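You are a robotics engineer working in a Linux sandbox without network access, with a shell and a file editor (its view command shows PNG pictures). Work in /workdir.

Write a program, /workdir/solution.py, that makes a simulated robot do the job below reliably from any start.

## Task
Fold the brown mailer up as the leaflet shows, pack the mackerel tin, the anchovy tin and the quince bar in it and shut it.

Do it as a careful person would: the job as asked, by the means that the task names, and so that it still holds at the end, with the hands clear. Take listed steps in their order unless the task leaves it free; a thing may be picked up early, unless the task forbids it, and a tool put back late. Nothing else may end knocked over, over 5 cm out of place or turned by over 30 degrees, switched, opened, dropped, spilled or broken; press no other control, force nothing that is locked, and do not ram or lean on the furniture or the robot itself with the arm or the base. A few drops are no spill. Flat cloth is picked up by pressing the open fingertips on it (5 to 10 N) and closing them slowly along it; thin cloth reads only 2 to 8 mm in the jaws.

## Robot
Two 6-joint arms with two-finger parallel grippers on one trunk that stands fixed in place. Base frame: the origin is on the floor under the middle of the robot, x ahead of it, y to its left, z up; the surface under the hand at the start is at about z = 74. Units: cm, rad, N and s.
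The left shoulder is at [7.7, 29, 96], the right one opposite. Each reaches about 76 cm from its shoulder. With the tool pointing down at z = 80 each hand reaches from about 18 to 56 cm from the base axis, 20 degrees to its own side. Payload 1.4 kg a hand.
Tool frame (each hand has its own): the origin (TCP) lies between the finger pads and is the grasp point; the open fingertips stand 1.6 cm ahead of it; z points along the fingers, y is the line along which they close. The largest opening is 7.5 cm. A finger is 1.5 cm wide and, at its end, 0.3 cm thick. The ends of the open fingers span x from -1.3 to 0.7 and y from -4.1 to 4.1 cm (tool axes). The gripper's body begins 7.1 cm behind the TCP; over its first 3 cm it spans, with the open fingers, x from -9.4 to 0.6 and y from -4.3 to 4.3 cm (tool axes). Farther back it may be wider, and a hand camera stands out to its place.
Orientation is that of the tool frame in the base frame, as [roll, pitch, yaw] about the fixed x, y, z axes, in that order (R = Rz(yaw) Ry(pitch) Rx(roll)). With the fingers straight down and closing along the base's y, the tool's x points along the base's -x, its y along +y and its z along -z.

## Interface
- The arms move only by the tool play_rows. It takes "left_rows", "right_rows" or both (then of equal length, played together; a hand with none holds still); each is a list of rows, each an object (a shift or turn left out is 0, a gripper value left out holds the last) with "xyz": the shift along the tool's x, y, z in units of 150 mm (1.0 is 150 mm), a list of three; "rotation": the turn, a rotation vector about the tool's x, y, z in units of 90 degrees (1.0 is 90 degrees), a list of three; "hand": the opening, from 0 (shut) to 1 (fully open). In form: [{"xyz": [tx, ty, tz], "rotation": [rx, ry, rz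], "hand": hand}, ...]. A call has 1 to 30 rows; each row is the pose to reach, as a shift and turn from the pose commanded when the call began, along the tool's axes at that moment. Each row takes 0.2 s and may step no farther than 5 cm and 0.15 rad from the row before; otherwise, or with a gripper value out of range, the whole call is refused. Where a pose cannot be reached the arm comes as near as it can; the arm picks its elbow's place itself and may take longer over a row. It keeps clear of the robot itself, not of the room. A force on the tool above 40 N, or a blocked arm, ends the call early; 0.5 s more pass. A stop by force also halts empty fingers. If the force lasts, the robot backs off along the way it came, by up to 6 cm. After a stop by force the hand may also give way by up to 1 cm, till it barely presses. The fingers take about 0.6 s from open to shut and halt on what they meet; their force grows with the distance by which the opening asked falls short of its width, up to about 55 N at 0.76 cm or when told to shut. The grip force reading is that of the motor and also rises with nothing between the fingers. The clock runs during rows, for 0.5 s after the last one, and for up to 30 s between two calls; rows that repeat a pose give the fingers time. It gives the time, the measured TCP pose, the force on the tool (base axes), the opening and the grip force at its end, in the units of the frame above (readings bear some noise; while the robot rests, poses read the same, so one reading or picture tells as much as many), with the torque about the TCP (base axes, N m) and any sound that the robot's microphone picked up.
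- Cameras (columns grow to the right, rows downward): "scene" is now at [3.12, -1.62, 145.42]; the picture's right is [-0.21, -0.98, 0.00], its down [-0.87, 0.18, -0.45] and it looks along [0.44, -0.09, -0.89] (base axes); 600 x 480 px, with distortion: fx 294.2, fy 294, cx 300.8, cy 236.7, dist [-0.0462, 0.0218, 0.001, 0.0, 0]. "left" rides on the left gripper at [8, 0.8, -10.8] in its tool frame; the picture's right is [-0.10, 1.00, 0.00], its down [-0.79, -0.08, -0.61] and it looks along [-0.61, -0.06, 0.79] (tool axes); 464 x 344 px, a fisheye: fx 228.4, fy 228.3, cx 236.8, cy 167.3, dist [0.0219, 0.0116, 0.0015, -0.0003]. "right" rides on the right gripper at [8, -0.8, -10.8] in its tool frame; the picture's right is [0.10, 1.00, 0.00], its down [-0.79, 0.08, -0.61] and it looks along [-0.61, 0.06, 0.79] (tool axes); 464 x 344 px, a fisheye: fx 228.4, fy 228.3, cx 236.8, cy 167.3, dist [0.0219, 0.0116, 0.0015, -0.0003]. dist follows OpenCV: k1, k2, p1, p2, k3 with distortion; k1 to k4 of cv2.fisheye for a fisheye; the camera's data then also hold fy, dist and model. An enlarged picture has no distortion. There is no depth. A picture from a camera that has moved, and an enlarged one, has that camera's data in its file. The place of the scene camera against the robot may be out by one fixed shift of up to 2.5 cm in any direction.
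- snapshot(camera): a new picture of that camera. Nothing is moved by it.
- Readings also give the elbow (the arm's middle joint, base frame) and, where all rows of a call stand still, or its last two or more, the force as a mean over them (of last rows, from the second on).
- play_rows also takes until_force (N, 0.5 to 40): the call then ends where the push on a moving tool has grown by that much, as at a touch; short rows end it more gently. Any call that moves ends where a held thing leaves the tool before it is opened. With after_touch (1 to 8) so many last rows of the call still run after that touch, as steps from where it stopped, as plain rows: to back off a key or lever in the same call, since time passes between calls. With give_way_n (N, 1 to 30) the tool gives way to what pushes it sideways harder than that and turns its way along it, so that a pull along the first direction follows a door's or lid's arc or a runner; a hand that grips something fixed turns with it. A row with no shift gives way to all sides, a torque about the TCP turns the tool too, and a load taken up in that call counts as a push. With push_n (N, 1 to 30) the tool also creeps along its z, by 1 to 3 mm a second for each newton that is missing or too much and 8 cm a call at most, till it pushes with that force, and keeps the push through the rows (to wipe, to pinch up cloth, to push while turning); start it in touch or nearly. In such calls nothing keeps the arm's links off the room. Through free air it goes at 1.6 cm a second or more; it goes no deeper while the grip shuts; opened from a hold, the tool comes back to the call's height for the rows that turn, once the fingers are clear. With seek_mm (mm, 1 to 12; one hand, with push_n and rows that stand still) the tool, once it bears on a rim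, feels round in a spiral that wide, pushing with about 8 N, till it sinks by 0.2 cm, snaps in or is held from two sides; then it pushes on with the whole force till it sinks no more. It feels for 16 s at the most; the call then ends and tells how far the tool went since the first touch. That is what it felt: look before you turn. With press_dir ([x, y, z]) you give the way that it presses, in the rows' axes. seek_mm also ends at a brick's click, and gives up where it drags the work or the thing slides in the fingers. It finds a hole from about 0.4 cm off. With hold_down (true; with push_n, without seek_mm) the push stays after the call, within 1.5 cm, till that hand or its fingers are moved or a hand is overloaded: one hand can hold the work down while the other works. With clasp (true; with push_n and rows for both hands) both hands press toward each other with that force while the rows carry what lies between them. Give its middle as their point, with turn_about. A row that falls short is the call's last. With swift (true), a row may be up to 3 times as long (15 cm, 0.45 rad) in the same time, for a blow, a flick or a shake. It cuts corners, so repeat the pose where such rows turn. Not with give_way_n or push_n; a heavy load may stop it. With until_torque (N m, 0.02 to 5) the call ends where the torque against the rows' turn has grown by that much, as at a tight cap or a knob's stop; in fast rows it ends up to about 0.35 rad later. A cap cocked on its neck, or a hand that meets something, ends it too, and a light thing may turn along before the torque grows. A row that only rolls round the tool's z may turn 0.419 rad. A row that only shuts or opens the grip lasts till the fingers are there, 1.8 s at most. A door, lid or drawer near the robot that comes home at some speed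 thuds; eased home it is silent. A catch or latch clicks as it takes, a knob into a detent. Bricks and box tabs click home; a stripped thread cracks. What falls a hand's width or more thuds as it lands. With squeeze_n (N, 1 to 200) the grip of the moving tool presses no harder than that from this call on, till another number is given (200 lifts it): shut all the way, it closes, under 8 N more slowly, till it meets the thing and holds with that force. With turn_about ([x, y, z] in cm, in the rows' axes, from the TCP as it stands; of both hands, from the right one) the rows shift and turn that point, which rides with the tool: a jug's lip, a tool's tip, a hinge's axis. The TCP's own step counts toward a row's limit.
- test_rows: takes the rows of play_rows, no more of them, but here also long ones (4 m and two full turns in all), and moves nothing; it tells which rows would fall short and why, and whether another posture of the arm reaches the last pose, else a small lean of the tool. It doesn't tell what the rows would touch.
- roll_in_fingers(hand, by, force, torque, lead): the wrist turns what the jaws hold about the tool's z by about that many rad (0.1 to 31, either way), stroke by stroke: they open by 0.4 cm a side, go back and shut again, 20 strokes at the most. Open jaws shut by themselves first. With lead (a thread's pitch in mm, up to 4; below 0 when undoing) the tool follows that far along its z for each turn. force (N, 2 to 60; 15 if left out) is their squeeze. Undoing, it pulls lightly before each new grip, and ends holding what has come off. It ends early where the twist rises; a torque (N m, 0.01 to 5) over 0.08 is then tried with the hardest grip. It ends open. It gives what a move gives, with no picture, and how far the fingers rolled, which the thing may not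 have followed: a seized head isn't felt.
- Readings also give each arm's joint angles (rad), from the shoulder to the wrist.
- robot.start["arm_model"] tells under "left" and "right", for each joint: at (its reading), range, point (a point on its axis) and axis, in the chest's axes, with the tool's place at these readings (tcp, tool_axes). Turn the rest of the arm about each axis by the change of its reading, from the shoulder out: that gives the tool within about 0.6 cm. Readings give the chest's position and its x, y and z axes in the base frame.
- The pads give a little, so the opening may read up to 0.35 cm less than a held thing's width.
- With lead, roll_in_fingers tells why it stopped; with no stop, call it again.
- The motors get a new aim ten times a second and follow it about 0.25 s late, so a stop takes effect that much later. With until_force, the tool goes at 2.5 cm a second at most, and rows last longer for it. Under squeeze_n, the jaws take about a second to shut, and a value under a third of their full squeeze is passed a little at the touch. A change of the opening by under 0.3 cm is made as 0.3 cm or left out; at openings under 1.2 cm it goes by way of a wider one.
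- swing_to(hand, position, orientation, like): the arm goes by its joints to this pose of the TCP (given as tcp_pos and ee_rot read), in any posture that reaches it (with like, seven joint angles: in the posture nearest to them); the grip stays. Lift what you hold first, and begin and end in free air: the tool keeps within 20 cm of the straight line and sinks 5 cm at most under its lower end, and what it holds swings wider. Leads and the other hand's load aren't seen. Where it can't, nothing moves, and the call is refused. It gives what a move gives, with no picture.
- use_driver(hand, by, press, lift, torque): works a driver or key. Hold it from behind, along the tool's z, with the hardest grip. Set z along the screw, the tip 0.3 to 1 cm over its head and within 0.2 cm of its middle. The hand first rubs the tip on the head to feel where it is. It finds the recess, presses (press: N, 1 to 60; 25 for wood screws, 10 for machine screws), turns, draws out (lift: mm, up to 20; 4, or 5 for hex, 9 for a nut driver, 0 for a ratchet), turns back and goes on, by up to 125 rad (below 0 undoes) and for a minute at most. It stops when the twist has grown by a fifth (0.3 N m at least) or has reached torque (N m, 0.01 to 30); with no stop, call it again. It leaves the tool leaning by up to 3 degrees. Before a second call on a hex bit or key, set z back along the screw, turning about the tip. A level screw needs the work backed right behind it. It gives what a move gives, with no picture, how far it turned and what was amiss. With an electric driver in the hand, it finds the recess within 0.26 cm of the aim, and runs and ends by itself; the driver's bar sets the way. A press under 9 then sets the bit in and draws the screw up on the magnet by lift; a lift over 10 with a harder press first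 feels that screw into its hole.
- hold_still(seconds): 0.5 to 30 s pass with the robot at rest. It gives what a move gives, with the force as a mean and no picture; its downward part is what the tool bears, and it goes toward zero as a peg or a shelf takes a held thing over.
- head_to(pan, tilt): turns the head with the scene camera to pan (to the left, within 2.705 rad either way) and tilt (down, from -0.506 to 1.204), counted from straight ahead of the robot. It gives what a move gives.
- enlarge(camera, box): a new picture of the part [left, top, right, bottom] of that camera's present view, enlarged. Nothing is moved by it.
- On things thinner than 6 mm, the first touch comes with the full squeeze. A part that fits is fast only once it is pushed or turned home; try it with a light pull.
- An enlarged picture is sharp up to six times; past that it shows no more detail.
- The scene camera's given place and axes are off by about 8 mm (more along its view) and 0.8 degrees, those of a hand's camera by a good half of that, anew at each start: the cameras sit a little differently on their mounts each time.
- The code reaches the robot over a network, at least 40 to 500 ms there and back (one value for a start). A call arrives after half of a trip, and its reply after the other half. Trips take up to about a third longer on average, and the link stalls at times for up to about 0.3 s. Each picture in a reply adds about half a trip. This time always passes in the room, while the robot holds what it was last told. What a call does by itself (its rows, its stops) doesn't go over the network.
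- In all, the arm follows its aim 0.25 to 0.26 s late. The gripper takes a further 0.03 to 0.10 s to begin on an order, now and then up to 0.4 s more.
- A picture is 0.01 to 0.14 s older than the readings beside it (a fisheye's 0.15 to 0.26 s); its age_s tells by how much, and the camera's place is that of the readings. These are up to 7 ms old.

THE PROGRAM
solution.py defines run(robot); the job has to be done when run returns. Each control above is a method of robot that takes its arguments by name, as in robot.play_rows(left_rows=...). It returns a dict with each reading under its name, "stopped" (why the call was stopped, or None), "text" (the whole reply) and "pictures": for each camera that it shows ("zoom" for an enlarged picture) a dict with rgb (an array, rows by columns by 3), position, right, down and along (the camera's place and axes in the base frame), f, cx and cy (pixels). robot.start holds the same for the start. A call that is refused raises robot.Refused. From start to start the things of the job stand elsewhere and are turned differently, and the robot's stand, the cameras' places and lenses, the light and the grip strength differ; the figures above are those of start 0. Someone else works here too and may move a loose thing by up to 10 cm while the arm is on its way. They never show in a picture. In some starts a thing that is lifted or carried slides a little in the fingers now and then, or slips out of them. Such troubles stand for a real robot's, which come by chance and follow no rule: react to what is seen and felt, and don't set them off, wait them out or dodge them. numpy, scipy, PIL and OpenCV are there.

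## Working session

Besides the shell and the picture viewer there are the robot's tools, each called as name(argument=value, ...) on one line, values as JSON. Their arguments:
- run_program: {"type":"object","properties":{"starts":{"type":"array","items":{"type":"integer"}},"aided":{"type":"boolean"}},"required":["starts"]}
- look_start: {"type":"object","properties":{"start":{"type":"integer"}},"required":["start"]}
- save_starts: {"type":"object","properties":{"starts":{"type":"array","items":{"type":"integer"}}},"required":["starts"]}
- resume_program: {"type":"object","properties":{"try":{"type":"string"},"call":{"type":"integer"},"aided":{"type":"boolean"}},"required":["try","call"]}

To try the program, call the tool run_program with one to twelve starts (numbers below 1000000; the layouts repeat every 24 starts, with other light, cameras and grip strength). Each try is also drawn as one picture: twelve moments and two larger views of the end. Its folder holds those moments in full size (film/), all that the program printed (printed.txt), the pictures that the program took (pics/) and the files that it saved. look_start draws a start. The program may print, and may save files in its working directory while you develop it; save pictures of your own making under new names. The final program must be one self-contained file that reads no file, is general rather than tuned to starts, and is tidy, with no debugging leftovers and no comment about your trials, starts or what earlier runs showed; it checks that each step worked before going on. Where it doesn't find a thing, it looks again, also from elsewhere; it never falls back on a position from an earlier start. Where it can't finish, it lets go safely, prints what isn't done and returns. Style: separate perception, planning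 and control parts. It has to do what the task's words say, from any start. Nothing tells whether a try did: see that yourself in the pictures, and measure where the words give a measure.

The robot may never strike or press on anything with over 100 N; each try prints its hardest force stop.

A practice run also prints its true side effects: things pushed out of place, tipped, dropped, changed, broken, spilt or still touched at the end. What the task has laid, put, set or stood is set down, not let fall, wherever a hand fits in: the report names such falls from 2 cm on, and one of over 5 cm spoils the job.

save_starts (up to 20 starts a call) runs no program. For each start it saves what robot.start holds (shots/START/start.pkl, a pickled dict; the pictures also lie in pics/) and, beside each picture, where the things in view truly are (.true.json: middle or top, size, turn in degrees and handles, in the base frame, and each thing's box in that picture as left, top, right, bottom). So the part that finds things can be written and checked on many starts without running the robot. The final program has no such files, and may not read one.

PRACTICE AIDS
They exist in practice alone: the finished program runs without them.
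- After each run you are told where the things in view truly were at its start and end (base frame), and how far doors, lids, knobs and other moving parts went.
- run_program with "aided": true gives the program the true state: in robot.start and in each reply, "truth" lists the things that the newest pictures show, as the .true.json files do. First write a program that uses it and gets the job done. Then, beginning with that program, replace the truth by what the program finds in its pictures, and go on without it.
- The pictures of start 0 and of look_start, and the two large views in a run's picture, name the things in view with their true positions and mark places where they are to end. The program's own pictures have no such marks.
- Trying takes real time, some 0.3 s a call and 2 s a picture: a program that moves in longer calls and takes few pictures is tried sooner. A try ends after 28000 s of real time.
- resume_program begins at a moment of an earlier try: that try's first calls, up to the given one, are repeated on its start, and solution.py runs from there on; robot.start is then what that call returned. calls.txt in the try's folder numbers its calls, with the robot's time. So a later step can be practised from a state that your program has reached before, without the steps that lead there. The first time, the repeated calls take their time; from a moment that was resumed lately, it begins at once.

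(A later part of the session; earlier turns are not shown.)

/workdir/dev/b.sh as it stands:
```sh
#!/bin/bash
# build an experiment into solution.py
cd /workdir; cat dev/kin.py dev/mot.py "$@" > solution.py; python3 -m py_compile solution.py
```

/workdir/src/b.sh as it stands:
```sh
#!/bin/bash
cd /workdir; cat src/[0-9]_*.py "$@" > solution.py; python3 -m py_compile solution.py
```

```bash
cd /workdir && sed -n 330,650p src/3_plan.py; cat src/5_job.py
```

```text
    yield Move({'left': [at_edge(radius + 2.5, 6), at_edge(radius + 1.4, 1.2)]}, step=4)
    yield Move({'left': [at_edge(radius + 1.4, 0, (0, -4))]}, step=1)
    yield Move({'left': [at_edge(radius, 0, (9, -3))], 'right': [holding(4)]}, step=0.7)
    yield Move({'left': [on_arc(angle) for angle in (0, 1, 2.5, *np.linspace(5, 54, 8))]}, step=3)
    yield Move({'left': [on_arc(54, 0, 0), on_arc(54, 0, 0, 2.5)], 'right': [holding()]}, step=1.5)


def front_wall_aim(pose, angle, radius=3.0, press=0.0, opening=None):
    """The left hand's hold on the front wall, pushing with the middle of its pads."""
    c, s = cos_sin(angle)
    return Frame(pose).aim((2.5, -6.4 - (radius + 2) * c, CARD / 2 + (radius + 2) * s), leaning(90 - angle, -90, 0),
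                           (0, 0, -press), opening, FINGERTIP - 2 * UP)


def plan_take_front_edge(pose, holder):
    """Pinches the raised front edge and bends the wall upright."""
    def under(out, z, opening=FULL_OPENING):
        return Frame(pose).aim((2.5, -6.4 - out, z), leaning(45, -90, 0), (0, 0, 0), opening, finger(opening / 2 + PAD))

    yield Move({'left': [under(11, 9), under(8, 1.2), under(5.5, 1.2), under(3.2, 3)]}, step=3)
    yield Move({'left': [under(2.8, 3.2, opening) for opening in (6, 4.5, 3, 1.5, 0)]}, wait=4, squeeze=FULL_SQUEEZE,
               holds=FRONT_WALL)
    yield from plan_lift_off('right', holder)
    yield from plan_rest('right')
    yield Move({'left': [front_wall_aim(pose, angle, 3.5, press) for angle, press in (
        (45, 0), (60, 0), (75, 0), (90, 0), (100, 3), (80, 0), (58, 0))]}, holds=FRONT_WALL)


def plan_fold_front_wall(pose):
    """Grips the wall deeper and presses it over until its ears bend back."""
    def at(angle, press=2.0):
        drawn = ramp(angle, 70, 130) * np.append(PRESSING_POSE[:2] - pose[:2], wrap(PRESSING_POSE[2] - pose[2]))
        return front_wall_aim(pose + drawn, angle, press=press)

    yield Move({'left': [front_wall_aim(pose, 56, radius, 0, opening) for radius, opening in (
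        (3.8, 1.9), (3.8, 1.9), (2.8, 1.9), (2.8, 0))]}, wait=3, holds=FRONT_WALL)
    yield Move({'left': [at(angle) for angle in (70, 85, 100, 115, 130, 138)]})
    yield Move({'left': [at(145, 12), at(150, 18), at(154, 23)]}, step=0.7, wait=3)
    yield Move({'left': [at(140), at(120, 0), at(100, 0), at(85)]}, holds=FRONT_WALL)


def front_grip(frame, angle, radius=3.2, press=0.0, opening=None, tilt=26):
    """The far hand's hold on the standing front wall, leaning away from the other hand."""
    c, s = cos_sin(angle)
    return frame.aim((-3.3, -6.4 - radius * c, CARD / 2 + radius * s), turned(x=90 - angle) @ leaning(tilt, 180, 180),
                     (0, 0, -press), opening)


def plan_grip_front(hand, frame, angle, upright=90, press=0, tilt=26, radius=3.2, opening=3.8):
    yield Move({hand: [front_grip(frame, angle, height, 0, opening, tilt) for height in (12, 8, radius)]}, step=3)
    yield Move({hand: [front_grip(frame, angle, radius, 0, 0, tilt)]}, wait=4, squeeze=FULL_SQUEEZE, holds=FRONT_WALL)
    yield Move({hand: [front_grip(frame, upright, radius, press, 0, tilt)]}, step=1.5)


def plan_slide_box(hand, aim, pose, goal):
    """Slides the mailer by the wall that a hand holds."""
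    frame = Frame(pose)
    point, rotation = frame.local(aim.point), frame.axes.T @ aim.rotation
    poses = np.linspace(pose, (*goal[:2], pose[2] + wrap(goal[2] - pose[2])), 7)
    aims = [Frame(p).aim(point + 0.2 * UP, rotation, tool_point=aim.tool_point) for p in poses]
    yield Move({hand: aims + [aims[-1].but(force=-3 * UP)]}, turn=6, holds=FRONT_WALL)


def back_wall_aim(frame, angle, radius, push=0.0, press=0.0):
    """The right hand's shut fingers on the outside of the back wall, or of the lid beyond it."""
    c, s = cos_sin(angle)
    return frame.aim((1.5, 6.4 + radius * c + 0.4 * s, CARD / 2 + radius * s - 0.2 * c),
                     leaning(np.interp(angle, (90, 150), (45, 8)), 90, 0), (0, -push * s, push * c - press), 0)


def plan_reach_under_lid(pose):
    frame = Frame(pose)
    under = [frame.aim((1.5, y, z), leaning(45, 90, 0), opening=0) for y, z in ((34.4, 7), (33.4, 1), (29.4, 1))]
    yield Move({'right': under + [back_wall_aim(frame, 14, 21)]}, step=3)


def base_finger(frame, y=-2.1, z=CARD, press=0, tilt=35):
    """The left hand's shut fingers on the base, leaning out of the way of the back wall."""
    return frame.aim((1.5, y, z), leaning(tilt, -90, 0), (0, 0, -press))


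def plan_hold_base(pose, tilt):
    yield from plan_press('left', base_finger(Frame(pose), press=20, tilt=tilt), 8.2)
    yield Move({'left': [base_finger(Frame(pose), press=20)]}, step=3)


def plan_fold_back_wall(pose, angle, attempt, holder):
    frame = Frame(pose)

    def at(*args):
        return back_wall_aim(frame, *args)

    if angle < 40:
        yield Move({'right': [at(a, 21, 0.5) for a in range(25, 80, 10)] + [at(80, 15, 1)]}, step=3)
    else:
        yield Move({'right': [at(angle - 25, 16), at(angle - 15, 11)]}, step=4)
    yield Move({'right': [at(85, 9, 2), at(90, 5.2, 3), at(105, 5.2, 4), at(120, 5.2, 4), at(135, 5.2, 5), at(138, 5.2, 5, 5)]})
    yield Move({'left': [holder.slack()] + [base_finger(frame, y, z) for y, z in ((-3, 1.5), (-6.5, 7.5), (-21, 8))]}, step=3)
    yield Move({'right': [at(145, 5.2, 4, 10), at(155, 5.2, 4, 12), at(165, 5.2, 4, 16 + 3 * attempt)]}, step=0.6, wait=3)
    yield Move({'right': [at(150, 5.2, 3), at(135, 5.2, 2), at(120, 5.2, 1), at(100, 5.2), at(80, 5.2), at(35, 14)]}, step=1.5)


# ---- The ears and the side walls

END = {'front': -1, 'back': 1}


def base_hold(frame):
    return frame.aim((-4.5, -1.5, CARD), turned(x=20) @ leaning(15, 180, -100), (0, 0, -15))


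def plan_fold_ear(frame, end, wall):
    """Shut fingers push an ear round until it lies against its wall, which stands at the angle `wall`."""
    sign = END[end]
    postures = {'back': ((35, 35, 27, 27), (0, -15, -65, -90), (260, 240, 215, 205)),
                'front': ((15, 18, 20, 14), (0, -20, -45, 0), (195, 210, 215, 190))}[end]

    def at(angle, push=0.0, z=2.6, radius=4.2):
        c, s = cos_sin(angle)
        hinge = np.array([10, sign * (6.4 + 2.6 * cos_sin(wall)[0]), z])
        outside = np.array([s, sign * c, 0])
        rotation = leaning(*(np.interp(angle, (0, 45, 110, 170), values) for values in postures))
        return frame.aim(hinge + radius * np.array([c, -sign * s, 0]) + 0.5 * outside, rotation, -push * outside, 0)

    yield Move({frame.near: [at(0, z=12, radius=9), at(-55).drawn_back(7), at(-55)]}, step=3)
    yield Move({frame.near: [at(angle, 1.5) for angle in np.linspace(-25, 175, 11)]})
    yield Move({frame.near: [at(angle) for angle in (150, 125, 100, 75)] + [at(60, z=8, radius=7)]}, step=2.5)


def plan_right_wall(frame, end, wall):
    """The fingers' slanted edges stroke an ear down by its top, which sets the ear's wall upright."""
    def at(angle, press=0.0, pull=0.0, above=0.0):
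        c, s = cos_sin(angle)
        y = 6.4 + 5.9 * c - 3.3 * s
        opening = min(FULL_OPENING, y + 0.3)
        return frame.aim((10.6, END[end] * (y - opening / 2 - 0.2), 5.9 * s + 3.3 * c + above), leaning(45, 0, 180),
                         (0, -END[end] * pull, -press), opening, (-2.7, 0, -0.55))

    yield Move({frame.near: [at(wall, above=4), at(wall, above=1.5)]}, step=3, wait=1)
    yield Move({frame.near: [at(wall, 4)]}, step=0.6)
    yield Move({frame.near: [at(angle, 5, 1) for angle in np.linspace(wall, 95, 7)[1:]]})
    yield Move({frame.near: [at(85, above=0.5), at(80, above=4)]}, step=1.5)


def side_aim(frame, x, z, tilt, force=(0, 0), opening=0.0, pad=0.0, back=22.0):
    """At a side wall, leaning outward by `tilt` and away from the lid by `back`. The place is that of
    the outer fingertip if `pad` is -1, of the inner one if it is 1."""
    return frame.aim((x, -1, z), turned(y=tilt) @ leaning(back, -90, -90), (force[0], 0, force[1]), opening,
                     finger(pad * opening / 2))


def plan_reach_under_side(frame):
    """The far hand tilts the box by its front wall, and the near one slips under the flat side."""
    grip, corner = front_grip(frame, 88), frame.point(-23, 6.4)
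    tilt = frame.axes @ turned(x=-3) @ turned(y=-6) @ frame.axes.T
    tilted = grip.but(point=corner + tilt @ (grip.point - corner), rotation=tilt @ grip.rotation, force=2 * UP)
    yield Move({frame.near: [side_aim(frame, 27, 11, 40, back=5)]}, step=4)
    yield Move({frame.far: [grip, tilted]}, step=1, holds=FRONT_WALL)
    yield Move({frame.near: [side_aim(frame, x, 1.2, 58, back=5) for x in (26, 20.3)]}, step=3)
    yield Move({frame.far: [grip, front_grip(frame, 90, press=15)]}, step=1, holds=FRONT_WALL)


def plan_roll_side(frame):
    """Raises the outer wall and rolls the inner one over the ears, down between the two fingers."""
    def braced(force):
        return front_grip(frame, 90).but(force=frame.axes @ (force, 0, -15))

    def raising(angle):
        # At first the edge rests on the fingers' flank; later their tip bears on the card.
        (c, s), (flank_c, flank_s) = cos_sin(angle), cos_sin(max(angle, 44))
        depth, tilt, back = (np.interp(angle, (45, 80), ends) for ends in ((2.7, 3.3), (58, 45), (5, 22)))
        return side_aim(frame, 10.33 + 13.2 * c - depth * flank_c + 0.35 * flank_s,
                        0.15 + 13.2 * s - depth * flank_s - 0.35 * flank_c, tilt, (-1.5 * s, 1.5 * c), back=back)

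    def over(angle, push):
        c, s = cos_sin(angle)
        radius = np.interp(angle, (30, 90), (3.6, 5.4))
        return side_aim(frame, 10.33 - radius * s + 0.35 * c, 6.45 + radius * c + 0.2 * s, 45 - angle / 6,
                        (-push * c - s, -push * s), np.interp(angle, (20, 60, 90), (0, 6, 6.6)), 1)

    def down(angle):
        c, s = cos_sin(angle)
        tilt = np.interp(angle, (0, 70), (30, 0))
        opening = (4.9 * c + 0.85 + 0.1 * s) / cos_sin(tilt)[0]
        return side_aim(frame, 10.48, 6.4 - 4.9 * s - opening * cos_sin(tilt)[1], tilt,
                        (-2, -np.interp(angle, (0, 55, 75), (4, 2.5, 7))), opening, -1)

    yield Move({frame.near: [raising(angle) for angle in range(15, 91, 15)]})
    yield Move({frame.near: [over(0, 4), over(15, 6), over(30, 5)], frame.far: [braced(5)]}, step=1)
    yield Move({frame.near: [over(angle, 4) for angle in (45, 60, 75, 90)], frame.far: [braced(0)]}, step=1)
    yield Move({frame.near: [down(angle) for angle in (0, 15, 30, 42, 52, 60)]}, step=0.5, turn=3)
    yield Move({frame.near: [down(angle) for angle in (66, 70, 74, 78, 82, 86)]}, wait=1)


def plan_lock_side(frame, squeeze):
    """Squeezes the double wall low down until its tabs are over the slots, and rubs them down into these."""
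    def shut(z, press):
        return side_aim(frame, 10, z, 0, (-1, -press))

    def loose(z, lift=0):
        return side_aim(frame, 10.48, z, 0, (-1.5, lift), 1.6, -1)

    yield Move({frame.near: [shut(1.8, 0)]}, wait=6, squeeze=squeeze)
    yield Move({frame.near: [shut(1.3, 16), shut(1, 28)]}, step=0.7, wait=2)
    yield Move({frame.near: [shut(1.3, 0), loose(1.3), loose(1.3), loose(2.2, 3)]}, step=0.7)


# ---- The lid

PINCHING_LID = leaning(60, 0, 182)
LID_AND_WING = ('lid with its wing', 0.38, 1.6)


def wing_aim(frame, angle, push=0.0, radius=3.7, z=11.3, opening=None):
    """The front finger on the outside of a wing; the other finger passes behind the lid."""
    c, s = cos_sin(angle)
    outside = np.array([s, c, 0])
    if opening is None:
        opening = np.interp(angle, (0, 60, 100, 150), (0, 6, 6, 4))
    rotation = turned(z=np.interp(angle, (40, 120), (-20, 0))) @ leaning(60, 0, np.interp(angle, (60, 140), (205, 182)))
    return frame.aim(np.array([9.2 + radius * c, 6.4 - radius * s, z]) + 0.3 * outside, rotation, -push * outside,
                     opening, finger(-opening / 2))


def plan_hold_packed_box(frame):
    """The far hand holds the front wall by its top, above the goods."""
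    yield from plan_grip_front(frame.far, frame, 90, press=15, radius=4.2, opening=2.4)


def plan_fold_wing(frame):
    """Pushes a wing round and squeezes it flat against the lid."""
    def at(*args, **kwargs):
        return wing_aim(frame, *args, **kwargs)

    yield Move({frame.near: [at(0, radius=11, z=15), at(-25, radius=9, z=13), at(-35, radius=4.7)]}, step=3)
    yield Move({frame.near: [at(angle, 4.5) for angle in (-5, 10, 25, 40)]}, step=1, insist=11)
    yield Move({frame.near: [at(angle, 3.5) for angle in (60, 80, 100, 115, 130, 145)]}, step=1, insist=7)
    yield Move({frame.near: [at(160, radius=3.3, opening=1.9), at(180, radius=2.5, opening=0)]}, wait=15, squeeze=30,
               holds=LID_AND_WING)


def plan_leave_wing(frame):
    yield Move({frame.near: [wing_aim(frame, angle, radius=radius, opening=opening) for angle, radius, opening in (
        (160, 3, 2.3), (140, 3.7, 4.5), (120, 4, 6.8), (85, 5, 6.8), (45, 9, 6.8))]}, step=0.8, squeeze=FULL_SQUEEZE)


def plan_take_lid(frame):
    """Moves the right hand's hold on the lid and its flattened wing farther from the hinge."""
    yield Move({'right': [wing_aim(frame, angle, radius=radius, z=z, opening=opening) for angle, radius, z, opening in (
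        (160, 3, 11.3, 2.3), (135, 3.8, 11.3, 4.5), (135, 3.8, 15.3, 4.5), (160, 3.5, 14.8, 1.9), (180, 3.3, 14.6, 0))]},
               step=1, wait=4, squeeze=FULL_SQUEEZE, holds=LID_AND_WING)


def lid_hold(frame, angle, press=8.0, brace=0.0, opening=None, x=6.2, through=0.0):
    """The right hand's hold on the lid. It presses `through` the place that far from the hinge."""
    c, s = cos_sin(angle)
    return frame.aim((x, 6.4 - through * s, 6.45 + through * c), turned(x=angle) @ PINCHING_LID, (0, -brace, -press),
                     opening, FINGERTIP - (7.9 - through) * PINCHING_LID.T @ UP)


def flap_aim(frame, lid, flap, push=0.0, radius=3.6, gap=0.0, x=-1.5):
    """The left hand's shut fingers on the outside of the tuck flap."""
    (c, s), (flap_c, flap_s) = cos_sin(lid), cos_sin(lid + flap)
    outside = np.array([0, flap_c, flap_s])
    point = np.array([x, 6.4 - 12.44 * s - radius * flap_s, 6.45 + 12.44 * c + radius * flap_c]) + (0.45 + gap) * outside
    return frame.aim(point, turned(x=0.4 * (lid + flap - 90)) @ leaning(50, 180, 180), -push * outside, 0)


def lid_top_aim(frame, hand, along, lid, press=0.0):
    c, s = cos_sin(lid)
    x, toward, camera = (-3, 180, 250) if hand == 'left' else (5, 0, -70)
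    return frame.aim((x, 6.4 - along * s, 6.7 + along * c), leaning(35, toward, camera), (0, 0, -press), 0)


def plan_lower_lid(frame, holder):
    """Bends the lid down until the finger under it rests on the side wall."""
    yield Move({'right': [lid_hold(frame, 0)]})
    yield from plan_let_go('left', holder, 2, 6)
    yield Move({'left': [flap_aim(frame, 60, 0, gap=3, x=-20)]}, step=3)
    yield Move({'right': [lid_hold(frame, angle, 7) for angle in range(10, 71, 10)] + [lid_hold(frame, 77, 8, through=6)]},
               holds=LID_AND_WING)


def plan_crease_flap(frame, lid):
    """Bends the flap down in front of the box, and raises the lid until the flap's edge clears the wall."""
    yield Move({'left': [flap_aim(frame, lid, 0, radius=4.2, gap=3)]}, step=3)
    yield Move({'left': [flap_aim(frame, lid, flap, 6, 4.2) for flap in (0, 15, 30)]}, step=1, insist=14)
    yield Move({'left': [flap_aim(frame, lid, flap, 5, 4.2) for flap in (45, 62)]}, step=1, insist=11)
    yield Move({'left': [flap_aim(frame, lid, 40, radius=4.2), flap_aim(frame, lid, 10, radius=4.2, gap=1)]})
    yield Move({'right': [lid_hold(frame, angle, 5) for angle in (65, 50)],
                'left': [flap_aim(frame, angle, 10, radius=4.2, gap=1.5) for angle in (65, 50)]}, holds=LID_AND_WING)


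def plan_tuck_flap(frame, lid):
    """Folds the flap past the square and keeps it so while the lid comes down, until its edge is inside."""
    flaps, lids = (35, 55, 70, 85, 100, 115), (56, 62, 68, 74)
    yield Move({'left': [flap_aim(frame, lid + 2, flap, flap / 25, 4) for flap in flaps],
                'right': [lid_hold(frame, 50, 7, flap / 25) for flap in flaps]}, step=1, insist=9)
    yield Move({'left': [flap_aim(frame, angle, 115, 4.5, 3.3) for angle in lids],
                'right': [lid_hold(frame, angle, 8, 5) for angle in lids]}, step=1)


def plan_press_lid_home(frame):
    """The left hand holds the box down by its hinge while the right one slips out and presses the lid shut."""
    holding, front = lid_top_aim(frame, 'left', 1.8, 75, 10), lid_top_aim(frame, 'right', 10, 75)
    yield Move({'left': [flap_aim(frame, 73, 100, radius=3), flap_aim(frame, 73, 98, radius=3, gap=2),
                         flap_aim(frame, 65, 50, radius=3, gap=2), lid_top_aim(frame, 'left', 10, 75).shifted(3 * UP)],
                'right': [lid_hold(frame, 74, 5)]})
    yield from plan_press('left', holding, 2.5)
    yield Move({'right': [lid_hold(frame, 72, 0)] + [lid_hold(frame, 72, 0, opening=1.5)] * 2 + [lid_hold(frame, 72, 0, x=15)],
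                'left': [holding.but(force=frame.axes @ (-3, 0, -10))]}, squeeze=FULL_SQUEEZE)
    yield Move({'right': [front.shifted(frame.axes @ (10, 0, 4), 0), front.shifted(3 * UP)]}, step=3)
    yield Move({'right': [lid_top_aim(frame, 'right', 10, lid, press) for lid, press in ((75, 2), (83, 5), (91, 12))],
                'left': [lid_top_aim(frame, 'left', 1.8, 90, 4)]}, step=1, wait=2)
    yield from plan_lift_off('left', lid_top_aim(frame, 'left', 1.8, 90))
    yield from plan_lift_off('right', lid_top_aim(frame, 'right', 10, 90))


class Job:
    """The steps in their order. Each is checked by a look and tried again if it has not worked."""

    # Where the goods are set down in the box: x, y and the height of what they lie on.
    SPOTS = {MACKEREL: (-3.3, 0.8, CARD), ANCHOVY: (3.7, 0.8, CARD), QUINCE: (-3.3, 0.8, CARD + MACKEREL.height)}

    def __init__(self, robot):
        self.arms = Arms(robot)
        self.eyes = Eyes(self.arms)
        self.mailer = None
        self.places = {}
        self.unsure = ()

    def achieve(self, what, is_done, action, creases=(), tries=3):
        """Repeats an action until it shows as done. `creases` are those that it may leave at any angle."""
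        self.unsure = creases
        for attempt in itertools.count():
            if is_done():
                return
            if attempt == tries:
                raise Mishap(f'could not {what}')
            try:
                action(attempt)
            except Mishap as mishap:
                print(f'Trying to {what}: {mishap}.')
                self.arms.withdraw()
                if self.mailer:
                    self.look()

    def look(self, expected=(), pose=None):
        """Brings what is known of the mailer up to date, and gives its pose."""
        moved = {} if pose is None else dict(zip(('x', 'y', 'yaw'), pose))
        self.mailer = self.eyes.follow_mailer(self.mailer.but({**dict(expected), **moved}), self.unsure)
        return self.mailer.pose

    def lies_at(self, goal, distance=2.0, angle=5.0):
        return math.dist(self.mailer.pose[:2], goal[:2]) < distance and abs(wrap(self.mailer['yaw'] - goal[2])) < angle

    def let_go(self, *hands):
        for hand in hands:
            self.arms.run(plan_let_go(hand, self.arms.aims[hand]))
        self.arms.run(plan_rest(*hands))

    # ---- Getting ready

    def stand_ready(self):
        for hand in SIDE:
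            self.arms.swing(hand, rest_aim(hand))
        self.eyes.turn_head()

    def get_ready(self):
        self.stand_ready()
        self.achieve('measure the arms', lambda: self.mailer, self.calibrate)
        self.achieve('lay the blank ready', lambda: not self.goods_in_the_way() and self.lies_at(FLAT_POSE),
                     self.make_room, tries=20)

    def calibrate(self, _):
        self.mailer = self.eyes.calibrate()

    def goods_in_the_way(self):
        self.places = {good: self.eyes.find_good(good) for good in GOODS}
        return [good for good in GOODS if not out_of_the_way(self.places[good])]

    def make_room(self, _):
        """Parks the nearest good that is in the way or, once there is none, slides the blank."""
        waiting = [good for good in GOODS if not out_of_the_way(self.places[good])]
        if waiting:
            self.park(min(waiting, key=lambda good: reach_to(self.places[good])))
        else:
            self.arms.run(plan_slide_blank(self.mailer.pose, FLAT_POSE), plan_rest())
        self.look(pose=self.eyes.find_blank().pose)

    # ---- The goods

    def others_than(self, good):
        return [place for other, place in self.places.items() if other != good]

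    def park(self, good):
        place, others = self.places[good], self.others_than(good)
        hand = hand_for(place)
        if grip_on(hand, place) is None:
            self.arms.run(plan_slide(hand, good, place, parking_place(place, self.mailer, others)))
        else:
            grip = self.pick_up(hand, good, LEANS)
            goal = np.append(parking_place(place, self.mailer, others, grip[3]), grip[3])
            self.arms.run(plan_carry(hand, good, grip, goal, others), plan_set_down(hand, good, grasp_aim(goal)))
        self.arms.run(plan_rest(hand))

    def pick_up(self, hand, good, leans):
        """Grasps a good, after a last look with the hand's camera, and gives the grip."""
        place = self.places[good]
        for _ in range(3):
            grip = None if place is None else grip_on(hand, place, leans)
            if grip is None:
                break
            self.arms.run(plan_approach(hand, grip))
            place = self.eyes.good_near(good, grip, hand)
            if place is not None and math.dist(place[:2], grip[:2]) < 2 and abs(wrap(2 * (place[2] - grip[2]))) < 24:
                grip[:3] = *place[:2], grip[2] + wrap(2 * (place[2] - grip[2])) / 2
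                self.arms.run(plan_grasp(hand, good, grip))
                return grip
        raise Mishap(f'the {good.name} is no longer where it was seen')

    def packed(self, good):
        """Looks for a good, first in the box, and tells whether it lies there."""
        frame = Frame(self.mailer.pose)
        place = self.eyes.good_near(good, frame.point(*self.SPOTS[good]), floor=self.SPOTS[good][2])
        self.places[good] = self.eyes.find_good(good) if place is None else place
        x, y, _ = frame.local(on_table(self.places[good]))
        return abs(x) < 8 and abs(y) < 5

    def put_in(self, good):
        hand = hand_for(self.places[good])
        if grip_on(hand, self.places[good], [PACKING_LEAN]) is None:
            self.park(good)
            return
        spot = np.array(self.SPOTS[good])
        if good == QUINCE:
            spot[0] = Frame(self.mailer.pose).local(on_table(self.places[MACKEREL]))[0]
        grip = self.pick_up(hand, good, [PACKING_LEAN])
        self.arms.run(plan_carry(hand, good, grip, beside_box(hand, self.mailer.pose), self.others_than(good)))
        self.arms.run(plan_into_box(hand, good, self.look(), spot), plan_rest(hand))
        self.look()

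    def pack(self):
        for good in GOODS:
            self.achieve(f'pack the {good.name}', lambda: self.packed(good), lambda _: self.put_in(good), tries=7)

    # ---- Folding

    def raise_front_wall(self, attempt):
        pose = self.mailer.pose
        self.arms.run(plan_lift_front_edge(pose, attempt))
        self.arms.run(plan_take_front_edge(pose, self.arms.aims['right']))
        self.arms.run(plan_fold_front_wall(self.look({'front': 55, 'back': 15})))
        self.slide_box('left', self.look({'front': 85}), LID_POSE)

    def raise_back_wall(self, attempt):
        angle = self.mailer['back']
        if angle < 40:
            if not self.arms.holds('left', FRONT_WALL):
                self.arms.run(plan_grip_front('left', Frame(self.mailer.pose, 'left'), self.mailer['front'], 85, 3, 0))
            self.arms.run(plan_reach_under_lid(self.look()), plan_let_go('left', self.arms.aims['left'], 2.3, 5.5))
        self.arms.run(plan_hold_base(self.mailer.pose, 5 if angle < 40 else 25))
        self.arms.run(plan_fold_back_wall(self.look({'front': 65}), angle, attempt, self.arms.aims['left']), plan_rest())
        self.look({'back': 86, 'left back ear': -14, 'right back ear': -14})

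    def slide_box(self, hand, pose, goal):
        self.arms.run(plan_slide_box(hand, self.arms.aims[hand], pose, goal))
        self.look({'front': 85}, goal)

    def turn_box(self, _):
        hand, goal = ('right', WORK_POSE) if self.lies_at(WORK_POSE, 15, 45) else ('left', HALFWAY_POSE)
        self.arms.run(plan_grip_front(hand, Frame(self.mailer.pose, 'left'), self.mailer['front'], 85, tilt=0),)
        self.arms.run(plan_slide_box(hand, self.arms.aims[hand], self.mailer.pose, goal))
        self.let_go(hand)
        self.look({'front': 83}, goal)

    def fold_ears(self, side, ends):
        frame = Frame(self.mailer.pose, side)
        self.arms.run(plan_press(frame.far, base_hold(frame), 11),
                      *(plan_fold_ear(frame, end, self.mailer[end]) for end in ends),
                      plan_rest(frame.near), plan_lift_off(frame.far, base_hold(frame), 12), plan_rest(frame.far))
        self.look({f'{side} {end} ear': 87 for end in ends})

    def open_ears(self, side):
        return [end for end in ('back', 'front') if self.mailer[f'{side} {end} ear'] < 70]

    def side_locked(self, side):
        return abs(self.mailer[f'{side} outer'] - 90) < 8 and self.mailer[f'{side} top'] + self.mailer[f'{side} inner'] > 165

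    def roll_side(self, side):
        frame = Frame(self.mailer.pose, side)
        self.arms.run(plan_grip_front(frame.far, frame, self.mailer['front'], press=6))
        for _ in range(2):
            if self.mailer['back'] < 82:
                self.arms.run(plan_right_wall(frame, 'back', self.mailer['back']), plan_rest(frame.near))
                frame = Frame(self.look({'front': 88, 'back': 86}), side)
        self.arms.run(plan_reach_under_side(frame))
        frame, clicks = Frame(self.look({'front': 88}), side), self.arms.clicks
        self.arms.run(plan_roll_side(frame))
        for squeeze in (14, 12, 16, 10, 14):
            if self.arms.clicks < clicks + 2:
                self.arms.run(plan_lock_side(frame, squeeze))
        self.let_go(frame.near, frame.far)
        self.look({'front': 90, 'back': 90, f'{side} outer': 90, f'{side} top': 80, f'{side} inner': 99})

    def fold(self):
        self.achieve('raise the front wall', lambda: self.mailer['front'] > 60, self.raise_front_wall, ('front', 'back'), 5)
        self.achieve('raise the back wall', lambda: self.mailer['back'] > 82, self.raise_back_wall, ('front', 'back'), 4)
        self.achieve('turn the box', lambda: self.lies_at(WORK_POSE), self.turn_box, ('front', 'back'), 5)
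        for side in ('left', 'right'):
            self.achieve(f'fold the {side} ears in', lambda: not self.open_ears(side),
                         lambda _: self.fold_ears(side, self.open_ears(side)),
                         ('front', 'back', f'{side} front ear', f'{side} back ear'))
        for side in ('right', 'left'):
            self.achieve(f'lock the {side} wall', lambda: self.side_locked(side), lambda _: self.roll_side(side),
                         ('front', 'back', f'{side} outer', f'{side} top', f'{side} inner'))

    # ---- Shutting

    def fold_left_wing(self, _):
        frame = Frame(self.mailer.pose, 'left')
        self.arms.run(plan_hold_packed_box(frame))
        if self.mailer['left wing'] < 88:
            self.arms.run(plan_fold_wing(frame), plan_leave_wing(frame), plan_rest('left'))
        self.arms.run(plan_slide_box('right', self.arms.aims['right'], self.mailer.pose, SHUTTING_POSE))
        self.let_go('right')
        self.look({'left wing': 100}, SHUTTING_POSE)

    def shut_lid(self, _):
        frame = Frame(self.mailer.pose)
        self.arms.run(plan_hold_packed_box(frame), plan_fold_wing(frame), plan_take_lid(frame))
        self.arms.run(plan_lower_lid(frame, self.arms.aims['left']))
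        frame = Frame(self.look({'right wing': 172, 'lid': 77}))
        self.arms.run(plan_crease_flap(frame, self.mailer['lid']))
        frame = Frame(self.look({'lid': 52, 'flap': 33}))
        self.arms.run(plan_tuck_flap(frame, self.mailer['lid']), plan_press_lid_home(frame), plan_rest())
        self.look({'lid': 90, 'flap': 90, 'left wing': 100, 'right wing': 100})

    def shut(self):
        self.achieve('fold the left wing', lambda: self.mailer['left wing'] >= 88 and self.lies_at(SHUTTING_POSE),
                     self.fold_left_wing, ('left wing', 'lid'), 4)
        self.achieve('shut the lid', lambda: self.mailer['lid'] > 85 and self.mailer['flap'] > 80, self.shut_lid,
                     ('lid', 'flap', 'left wing', 'right wing'))

    def carry_out(self):
        stages = {'laying out the work': self.get_ready, 'folding the mailer': self.fold,
                  'packing the goods': self.pack, 'shutting the lid': self.shut}
        for index, stage in enumerate(stages.values()):
            try:
                stage()
            except Mishap as mishap:
                print(f'Stopped: {mishap}. Not done: {", ".join(list(stages)[index:])}.')
                self.arms.withdraw()
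                return
        print('The mailer is folded, packed and shut.')


def run(robot):
    Job(robot).carry_out()
```

```bash
cd /workdir && cat dev/log.py dev/loc.py dev/many.sh dev/lg dev/ed.py; tail -20 tmp/o9.txt
```

```text
# ---------------- development add-on: logging, checkpoints, oracle
import pickle, os, sys, time, copy
np.set_printoptions(precision=2, suppress=True, linewidth=200)
TRUE={'front':'front wall','back':'back wall','lid':'lid','flap':'tuck flap'}
for s_ in SIDE: TRUE.update({s_+' front ear':s_+' front ear',s_+' back ear':s_+' back ear',s_+' wing':s_+' lid wing',s_+' outer':s_+' outer wall',s_+' top':s_+' wall top',s_+' inner':s_+' inner wall'})
AB={n:{'front':'F','back':'B','lid':'Ld','flap':'Tk'}.get(n) or ''.join(w[0] for w in n.split()) for n in TRUE}
class D: T={}; n=0; last={}; out=None; looks=0; film=None; job=None; noise=0.; rng=np.random.default_rng(0); pic=None; tag=''
def vs(v,n=1): return ','.join(f'{x:.{n}f}' for x in v)
def log(*a):
    if D.out is None: D.out=open('log.txt','w')
    D.out.write(' '.join(map(str,a))+'\n'); D.out.flush()
_print=print
def print(*a): log('!!',*a); _print(D.n,*a)
def is_local(arms): return getattr(type(arms.robot),'local',0)
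def keep(r):
    for t in r.get('truth') or []: D.T[t['name'].replace('brown mailer ','')]=t
def true_mailer():
    if 'brown mailer' not in D.T: return None
    t=D.T['brown mailer']; return Mailer({n:D.T[k]['now'] for n,k in TRUE.items() if k in D.T},x=t['centre'][0],y=t['centre'][1],yaw=t['yaw'],tilt=-t['tilt'],z=t['centre'][2]-74.15)
def changes(m,last):
    s=''
    if m is None: return s
    now=np.array([m['x'],m['y'],m['z'],m['yaw']/4,m['tilt']/4])
    if abs(now-last.get('box',0)).max()>.29: last['box']=now; s+=f"box {vs(now[:2])},{m['yaw']:.0f} "+(f"z{m['z']:.1f} t{m['tilt']:.0f} " if abs(m['tilt'])>1 else '')
    for n,a in AB.items():
        if abs(m[n]-last.get(n,0))>2.5: last[n]=m[n]; s+=f"{a}={m[n]:.0f} "
    return s
_call,_play,_look,_achieve,_picture=Arms.call,Arms.play,Job.look,Job.achieve,Eyes.picture
def call(self,name,**k):
    D.n+=1; r=_call(self,name,**k); keep(r)
    if r.get('heard'): log('   heard',r['heard'])
    if r.get('stopped'): log('   stop',r['stopped'][:90])
    if 'out of reach' in r['text']: log('   ',[l for l in r['text'].split('\n') if 'out of reach' in l][0][:220])
    if name in('snapshot','enlarge') and not is_local(self): D.pic=r['pictures']['zoom' if name=='enlarge' else k['camera']]
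    return r
def state(arms,tag,hands=()):
    m=true_mailer(); s=f'{D.n} {tag} '+changes(m,D.last); m=m or (D.job and D.job.mailer)
    for g in GOODS:
        if g.name in D.T:
            t=D.T[g.name]; now=np.array([*t['centre'],t['yaw']/8,t['tilt']/8])
            if abs(now-D.last.get(g,0)).max()>.5: D.last[g]=now; s+=f"{g.name[0]}:{vs(now[:3]-(0,0,74))},{t['yaw']:.0f}"+(f" t{t['tilt']} " if t['tilt']>2 else ' ')
    for h in hands if m else ():
        fr=Frame(m.pose); a=arms.aims[h]; p,R=arms.errors[h].true_pose(arms.joints(h)); p=p+R@a.tool_point
        s+=f"|{h[0]} {vs(fr.local(p))}"
        if np.linalg.norm(p-a.point)>.6: s+=f" d{vs(fr.axes.T@(p-a.point))}"
        s+=f" w{arms.opening(h)} " if .02<arms.opening(h)<7.3 else ' '
    if is_local(arms):
        s+='  '+arms.robot.touched()
        if D.film: arms.robot.view(f'{D.n} {tag}'[:30],**D.film)
    log(s)
def run_(self,*plans):
    for plan in plans:
        for i,move in enumerate(plan):
            try: self.play(move)
            finally: state(self,f"{getattr(plan,'__name__','plan_move')[5:]}{i}",move.paths)
def record(kind,arms,**k):
    if is_local(arms): return
    os.makedirs('rec',exist_ok=True); p=dict(D.pic); p['rgb']=cv2.imencode('.png',np.asarray(p['rgb']))[1]
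    pickle.dump(dict(k,pic=p,truth=copy.deepcopy(D.T),joints={h:arms.joints(h) for h in SIDE},opening={h:arms.opening(h) for h in SIDE},read={h:arms.read_pose(h) for h in SIDE},
                     errors={h:e.__dict__ for h,e in arms.errors.items()},correction=D.job.eyes.correction,tag=D.tag),open(f'rec/{D.n:04d}_{kind}.pkl','wb'))
D.skip=None; D.until=None; D.ckdir='rec'
class Done(Exception): pass
def achieve(self,what,*a,**k):
    if D.skip and what!=D.skip: return
    if D.until and D.until in what and not D.skip: raise Done
    D.skip=None; D.job=self; D.tag=what; A=self.arms; log(f"== {what} (call {D.n}, {A.readings['clock']:.0f}s)"); os.makedirs(D.ckdir,exist_ok=True)
    pickle.dump(dict(n=D.n,T=D.T,mailer=self.mailer and dict(self.mailer),places={g.name:p for g,p in self.places.items()},errors={h:e.__dict__ for h,e in A.errors.items()},commanded=A.commanded,sim=is_local(A) and A.robot,
          aims={h:x.__dict__ for h,x in A.aims.items()},correction=self.eyes.correction,readings={k:v for k,v in A.readings.items() if k!='pictures'},what=what),open(f"{D.ckdir}/ck{what.replace(' ','_') if is_local(A) else D.n}.pkl",'wb'))
    return _achieve(self,what,*a,**k)
def resume(robot,path):
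    d=pickle.load(open(path,'rb')); robot=robot or d['sim']
    class R: start=d['readings']
    job=D.job=Job(R()); A=job.arms; A.robot=robot; D.n=d['n']; D.T=d['T']; job.mailer=Mailer(d['mailer']); job.places={g:d['places'][g.name] for g in GOODS if g.name in d['places']}
    A.errors={h:ArmErrors(**e) for h,e in d['errors'].items()}; A.commanded=d['commanded']; A.aims={h:Aim(**x) for h,x in d['aims'].items()}; job.eyes.correction=d['correction']; D.skip=d['what']
    if not is_local(A): job.eyes.wide=job.eyes.picture('snapshot',camera='scene')
    job.stand_ready=lambda:None; log(changes(true_mailer(),D.last))
    return job
Arms.call,Arms.run,Job.achieve=call,run_,achieve
_follow,_near,_find_good,_find_blank,_calibrate=Eyes.follow_mailer,Eyes.good_near,Eyes.find_good,Eyes.find_blank,Eyes.calibrate
def true_place(g): t=D.T[g.name]; return np.array([*t['centre'][:2],t['yaw']])
def follow(self,expected,unsure):
    if D.oracle:
        if is_local(self.arms): self.arms.call('snapshot')
        else: self.scene_view(Frame(expected.pose).point(0,5,6*ramp(expected['back'],20,70)))
        m=true_mailer(); m=m.but({k:m[k]+D.noise*D.rng.normal()*s for k,s in dict(x=.15,y=.15,yaw=.7,front=2,back=1,lid=2).items()})
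    else: m=_follow(self,expected,unsure)
    t=true_mailer()
    if not D.oracle: log('   seen',changes(m,{**t,'box':np.array([t['x'],t['y'],t['z'],m['yaw']/4+wrap(t['yaw']-m['yaw'])/4,t['tilt']/4])} if t else D.last))
    record('mailer',self.arms,expected=dict(expected),unsure=unsure,found=dict(m)); return m
def near(self,good,place,hand=None,floor=0.):
    if is_local(self.arms):
        self.arms.call('snapshot'); p=true_place(good); return p if math.dist(p[:2],place[:2])<12 else None
    p=_near(self,good,place,hand,floor); record('good',self.arms,good=good.name,near=place,hand=hand,floor=floor,found=p)
    if p is not None and good.name in D.T:
        e=p-true_place(good); e[2]=wrap(2*e[2])/2
        if hand or abs(e/(1,1,10)).max()>.6: log('   good',good.name[0],hand,'err',vs(e))
    elif hand or floor: log('   good',good.name[0],hand,None if p is None else vs(p))
    return p
def calibrate(self):
    m=_calibrate(self); log('   cal',vs(m.pose,2),true_mailer() and vs(true_mailer().pose,2),*[vs(np.degrees(e.offsets))+' '+vs(e.shift) for e in self.arms.errors.values()],vs(self.correction)); return m
Eyes.follow_mailer,Eyes.good_near,Eyes.calibrate=follow,near,calibrate
D.oracle='fit_mailer' not in globals()
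def go_local():
    global LID_AND_WING
    D.oracle=True; LID_AND_WING=('lid with its wing',.29,1.6)
    Eyes.find_good=lambda s,g:true_place(g); Eyes.find_blank=Eyes.calibrate=lambda s:true_mailer(); Eyes.turn_head=lambda s,pan=0:None
"""python3 dev/loc.py seed [err=.3] [from=step_words] [to=step words] [film=az,el,scale] [only=regex]: job in the local sim, log in tmp/L<seed>.txt"""
import sys,time,glob,re; sys.path[:0]=['/workdir','/workdir/dev']
import sim,solution as S
seed=int(sys.argv[1]); o=dict(a.split('=') for a in sys.argv[2:]); err=float(o.get('err',.3)); D=S.D
S.go_local(); D.noise=err/.3; D.rng=S.np.random.default_rng(seed); D.out=open(f'/workdir/tmp/L{seed}.txt','w'); D.ckdir=f'/workdir/tmp/ck{seed}'; D.until=o.get('to','').replace('_',' '); t=time.time()
S._print=lambda *a:print(seed,*[str(x)[:130] for x in a],flush=True)
if 'film' in o: az,el,sc=map(float,o['film'].split(',')); D.film=dict(az=az,el=el,scale=sc,size=(300,240))
if 'from' in o: job=S.resume(None,glob.glob(f"{D.ckdir}/*{o['from']}*")[0]); r=job.arms.robot
else: r=sim.Robot(seed,err=err); S.keep(r.start); job=S.Job(r)
try: job.carry_out()
except S.Done: pass
print(seed,f'{r.d.time:.0f}s worst {r.worst:.0f}',S.changes(S.true_mailer(),{n:{'top':80,'ner':99}.get(n[-3:],90) for n in S.CREASES}))
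if D.film:
    tags=[l for l in open(D.out.name) if l[0].isdigit()]; r.frames=[f for f,l in zip(r.frames,tags) if re.search(o.get('only',''),l)][:12]; r.film(cols=4)
#!/bin/bash
# dev/many.sh "seeds" args...
cd /workdir; src/b.sh dev/log.py || exit; export OMP_NUM_THREADS=1; S=$1; shift
echo $S | tr ' ' '\n' | xargs -P2 -I{} sh -c "python3 dev/loc.py {} $* > tmp/o{}.txt 2>&1"; for s in $S; do grep -v "backing off\|folded, packed" tmp/o$s.txt | awk '{l[NR]=$0} END{for(i=1;i<=NR;i++) if(i<=2||i>NR-2) print l[i]}' | cut -c1-150; done
#!/bin/bash
# dev/lg run from to : log lines of calls from..to
f=$(ls /workdir/runs/$1/log.txt 2>/dev/null || echo /workdir/tmp/L$1.txt)
awk -v a=$2 -v b=$3 '{if($1~/^[0-9]+$/)n=$1; if(n>=a&&n<=b)print}' $f | grep -v " rest0 |\| let_go0 |" | sed 's/ *$//' | cut -c1-${4:-165}
import glob
def rep(old,new,n=1):
    for f in sorted(glob.glob('/workdir/src/[0-9]_*.py'))+['/workdir/dev/log.py']:
        s=open(f).read()
        if old in s:
            assert n is None or s.count(old)==n,(f,s.count(old),old); open(f,'w').write(s.replace(old,new)); return
    raise KeyError(old)
def put(new,after=None):
    """replace the def/class that `new` starts with (same indent), or insert it after the def `after`"""
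    import re
    new=new.strip('\n')+'\n'; ind,kind,name=re.match(r'(?:\s*@.*\n)?( *)(def|class) (\w+)',new).groups()
    for f in sorted(glob.glob('/workdir/src/[0-9]_*.py')):
        s=open(f).read(); m=re.search(rf'^(?:{ind}@.*\n)?{ind}(?:def|class) {after or name}\b.*\n(?:\n*{ind} +.*\n)*',s,re.M)
        if m: open(f,'w').write(s[:m.end()]+('\n' if ind else '\n\n')+new+s[m.end():] if after else s[:m.start()]+new+s[m.end():]); return
    raise KeyError(name)
def drop(name):
    import re
    for f in sorted(glob.glob('/workdir/src/[0-9]_*.py')):
        s=open(f).read(); m=re.search(rf'^( *)def {name}\b.*\n(?:\n*\1 +.*\n)*\n*',s,re.M)
        if m: open(f,'w').write(s[:m.start()]+s[m.end():]); return
    raise KeyError(name)
  File "/workdir/solution.py", line 1755, in run_
    try: self.play(move)
         ~~~~~~~~~^^^^^^
  File "/workdir/solution.py", line 1324, in play
    rows = rows and self.play_some(rows, move.squeeze)
                    ~~~~~~~~~~~~~~^^^^^^^^^^^^^^^^^^^^
  File "/workdir/solution.py", line 1310, in play_some
    reply = self.call('play_rows', **arguments)
  File "/workdir/solution.py", line 1731, in call
    D.n+=1; r=_call(self,name,**k); keep(r)
              ~~~~~^^^^^^^^^^^^^^^
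  File "/workdir/solution.py", line 1220, in call
    reply = getattr(self.robot, name)(**arguments)
  File "/workdir/dev/sim.py", line 146, in play_rows
    s.run(.3); return s.reply(text)
                      ~~~~~~~^^^^^^
  File "/workdir/dev/sim.py", line 117, in reply
    p,R=s.place(n); r['truth'].append({'name':'brown mailer' if n=='base' else n,'centre':list(p),'yaw':math.degrees(math.atan2(R[1,0],R[0,0])),'tilt':round(math.degrees(math.acos(min(1,R[2,2]))))})
                                                                                                                                                                          ~~~~~~~~~^^^^^^^^^^^^^^^
ValueError: math domain error
```

```bash
cd /workdir && sed -i 's/math.acos(min(1,R\[2,2\]))/math.acos(max(-1,min(1,R[2,2])))/' dev/sim.py; dev/lg 9 0 70 200 | head -70; python3 tmp/lay.py
```

```text
== measure the arms (call 2, 5s)
== lay the blank ready (call 2, 5s)
3 approach0 box 51.2,-0.8,128 m:74.0,9.0,1.0,-155 a:46.6,27.8,0.9,113 q:52.6,-44.1,0.9,29 |l 30.0,-14.8,9.3 d0.6,0.3,-0.1
5 grasp0 |l 25.5,-14.0,0.5
6 grasp1 |l 25.4,-14.2,0.5 w5.77
7 grasp2 |l 25.4,-14.1,0.6 w4.57
8 carry0 a:46.4,27.9,2.1,113 |l 25.6,-13.8,1.7 d0.3,0.2,-0.6 w4.57
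9 carry1 a:47.5,41.6,2.6,-165 |l 35.7,-23.1,2.3 d-0.0,0.7,-0.1 w4.57
10 set_down0 a:47.4,41.6,1.0,-165 |l 35.7,-23.0,0.6 d0.0,0.8,0.3 w4.57
11 set_down1 |l 35.5,-23.4,2.8 d-0.2,0.4,-0.5 w5.47
12 set_down2 |l 36.0,-22.3,9.5 d-0.2,0.3,-0.6 w5.47
15 slide0 |l -5.5,-24.1,3.0 d0.8,-0.1,-0.7
16 slide1 |l -5.8,-24.1,2.1
17 slide2 m:69.1,15.1,2.7,-161 t90 |l 17.3,-18.1,0.1 d0.4,1.6,-1.9
18 slide3 |l 16.9,-19.3,8.3 d-0.0,0.3,-0.7
21 slide0 |l 1.4,-24.3,5.5 d-0.2,-0.5,1.8
22 slide1 m:70.3,14.7,2.7,-162 t89 |l 0.4,-24.6,5.5 d-1.1,-0.7,3.5
23 slide2 m:68.4,16.5,1.0,-150 t180 |l 17.4,-18.1,0.1 d0.5,1.5,-1.9
24 slide3 |l 16.9,-19.2,8.3 d-0.1,0.4,-0.7
27 slide0 |l 3.8,-24.3,3.4 d0.7,-0.1,-0.3
28 slide1 |l 4.0,-24.0,2.1 d0.9,0.2,0.1
29 slide2 m:65.6,18.0,1.0,-154 t180 |l 17.5,-18.2,0.1 d0.6,1.4,-1.9
30 slide3 |l 16.8,-19.1,8.3 d-0.1,0.4,-0.7
33 approach0 |l 7.2,-16.5,8.0
35 grasp0 |l 6.1,-22.5,0.5
36 grasp1 |l 5.7,-22.8,0.7 w6.57
37 grasp2 |l 5.7,-22.8,0.7 w5.37
38 carry0 m:64.8,18.1,3.0,-154 t178 |l 6.5,-22.3,2.7 d0.6,0.6,-1.7 w5.37
39 carry1 m:41.6,51.0,3.9,-148 t178 |l 46.7,-24.1,3.6 d0.2,0.5,-0.8 w5.37
40 set_down0 m:41.8,51.0,1.0,-148 t180 |l 46.6,-24.3,0.7 w5.37
41 set_down1 |l 46.6,-24.3,0.7 w5.37
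0 b:42,2,-140 m:50,32,-24(d44) a:36,24,-176(d31) q:38,-49,59(d37)
1 b:55,-10,62 m:49,32,-111(d43) a:51,19,150(d46) q:40,-64,80(d48)
2 b:46,16,-152 m:62,40,116(d57) a:47,51,-124(d46) q:44,-32,-51(d38)
3 b:43,-7,-1 m:51,42,24(d46) a:37,34,171(d31) q:49,-32,-57(d43)
4 b:41,2,-90 m:31,48,-151(d31) a:63,26,11(d57) q:46,-37,110(d40)
5 b:40,-12,-98 m:60,15,-54(d56) a:42,22,-57(d37) q:49,-50,161(d47)
6 b:38,3,-98 m:33,40,178(d28) a:62,25,-158(d57) q:32,-33,-61(d27)
7 b:43,3,-58 m:55,35,-45(d49) a:30,49,98(d30) q:42,-28,-51(d36)
8 b:44,6,-47 m:53,53,-80(d52) a:66,40,6(d61) q:58,-36,4(d53)
9 b:51,-1,128 m:74,9,-155(d71) a:47,28,113(d41) q:53,-44,29(d49)
10 b:44,6,172 m:65,37,-129(d59) a:38,30,-65(d32) q:44,-41,-121(d39)
11 b:48,3,-147 m:50,32,148(d44) a:64,36,128(d58) q:40,-20,61(d35)
12 b:50,-9,9 m:61,25,82(d55) a:38,38,178(d32) q:40,-42,-79(d36)
13 b:49,5,-173 m:52,34,-98(d46) a:30,42,-60(d27) q:38,-33,41(d32)
14 b:40,8,-51 m:51,43,-78(d47) a:36,39,57(d31) q:42,-27,-54(d36)
15 b:40,6,-94 m:36,42,137(d32) a:53,39,-65(d48) q:60,-16,51(d55)
16 b:46,-7,74 m:65,44,-81(d61) a:45,28,-33(d39) q:47,-37,-74(d41)
17 b:39,-6,-131 m:69,30,-154(d63) a:37,20,46(d33) q:51,-40,-132(d46)
18 b:39,2,-79 m:62,30,-73(d56) a:45,39,-103(d40) q:35,-30,-10(d29)
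19 b:41,-3,-115 m:36,35,35(d31) a:54,23,-69(d49) q:52,-42,-101(d47)
20 b:38,6,-111 m:41,43,139(d38) a:31,32,-8(d25) q:54,-20,-65(d49)
21 b:39,13,-90 m:55,34,148(d49) a:42,45,-150(d39) q:55,-18,168(d50)
22 b:35,9,-97 m:57,32,109(d51) a:45,50,-91(d44) q:38,-35,-4(d33)
23 b:44,2,170 m:63,33,96(d57) a:47,37,-20(d42) q:52,-31,93(d46)
```

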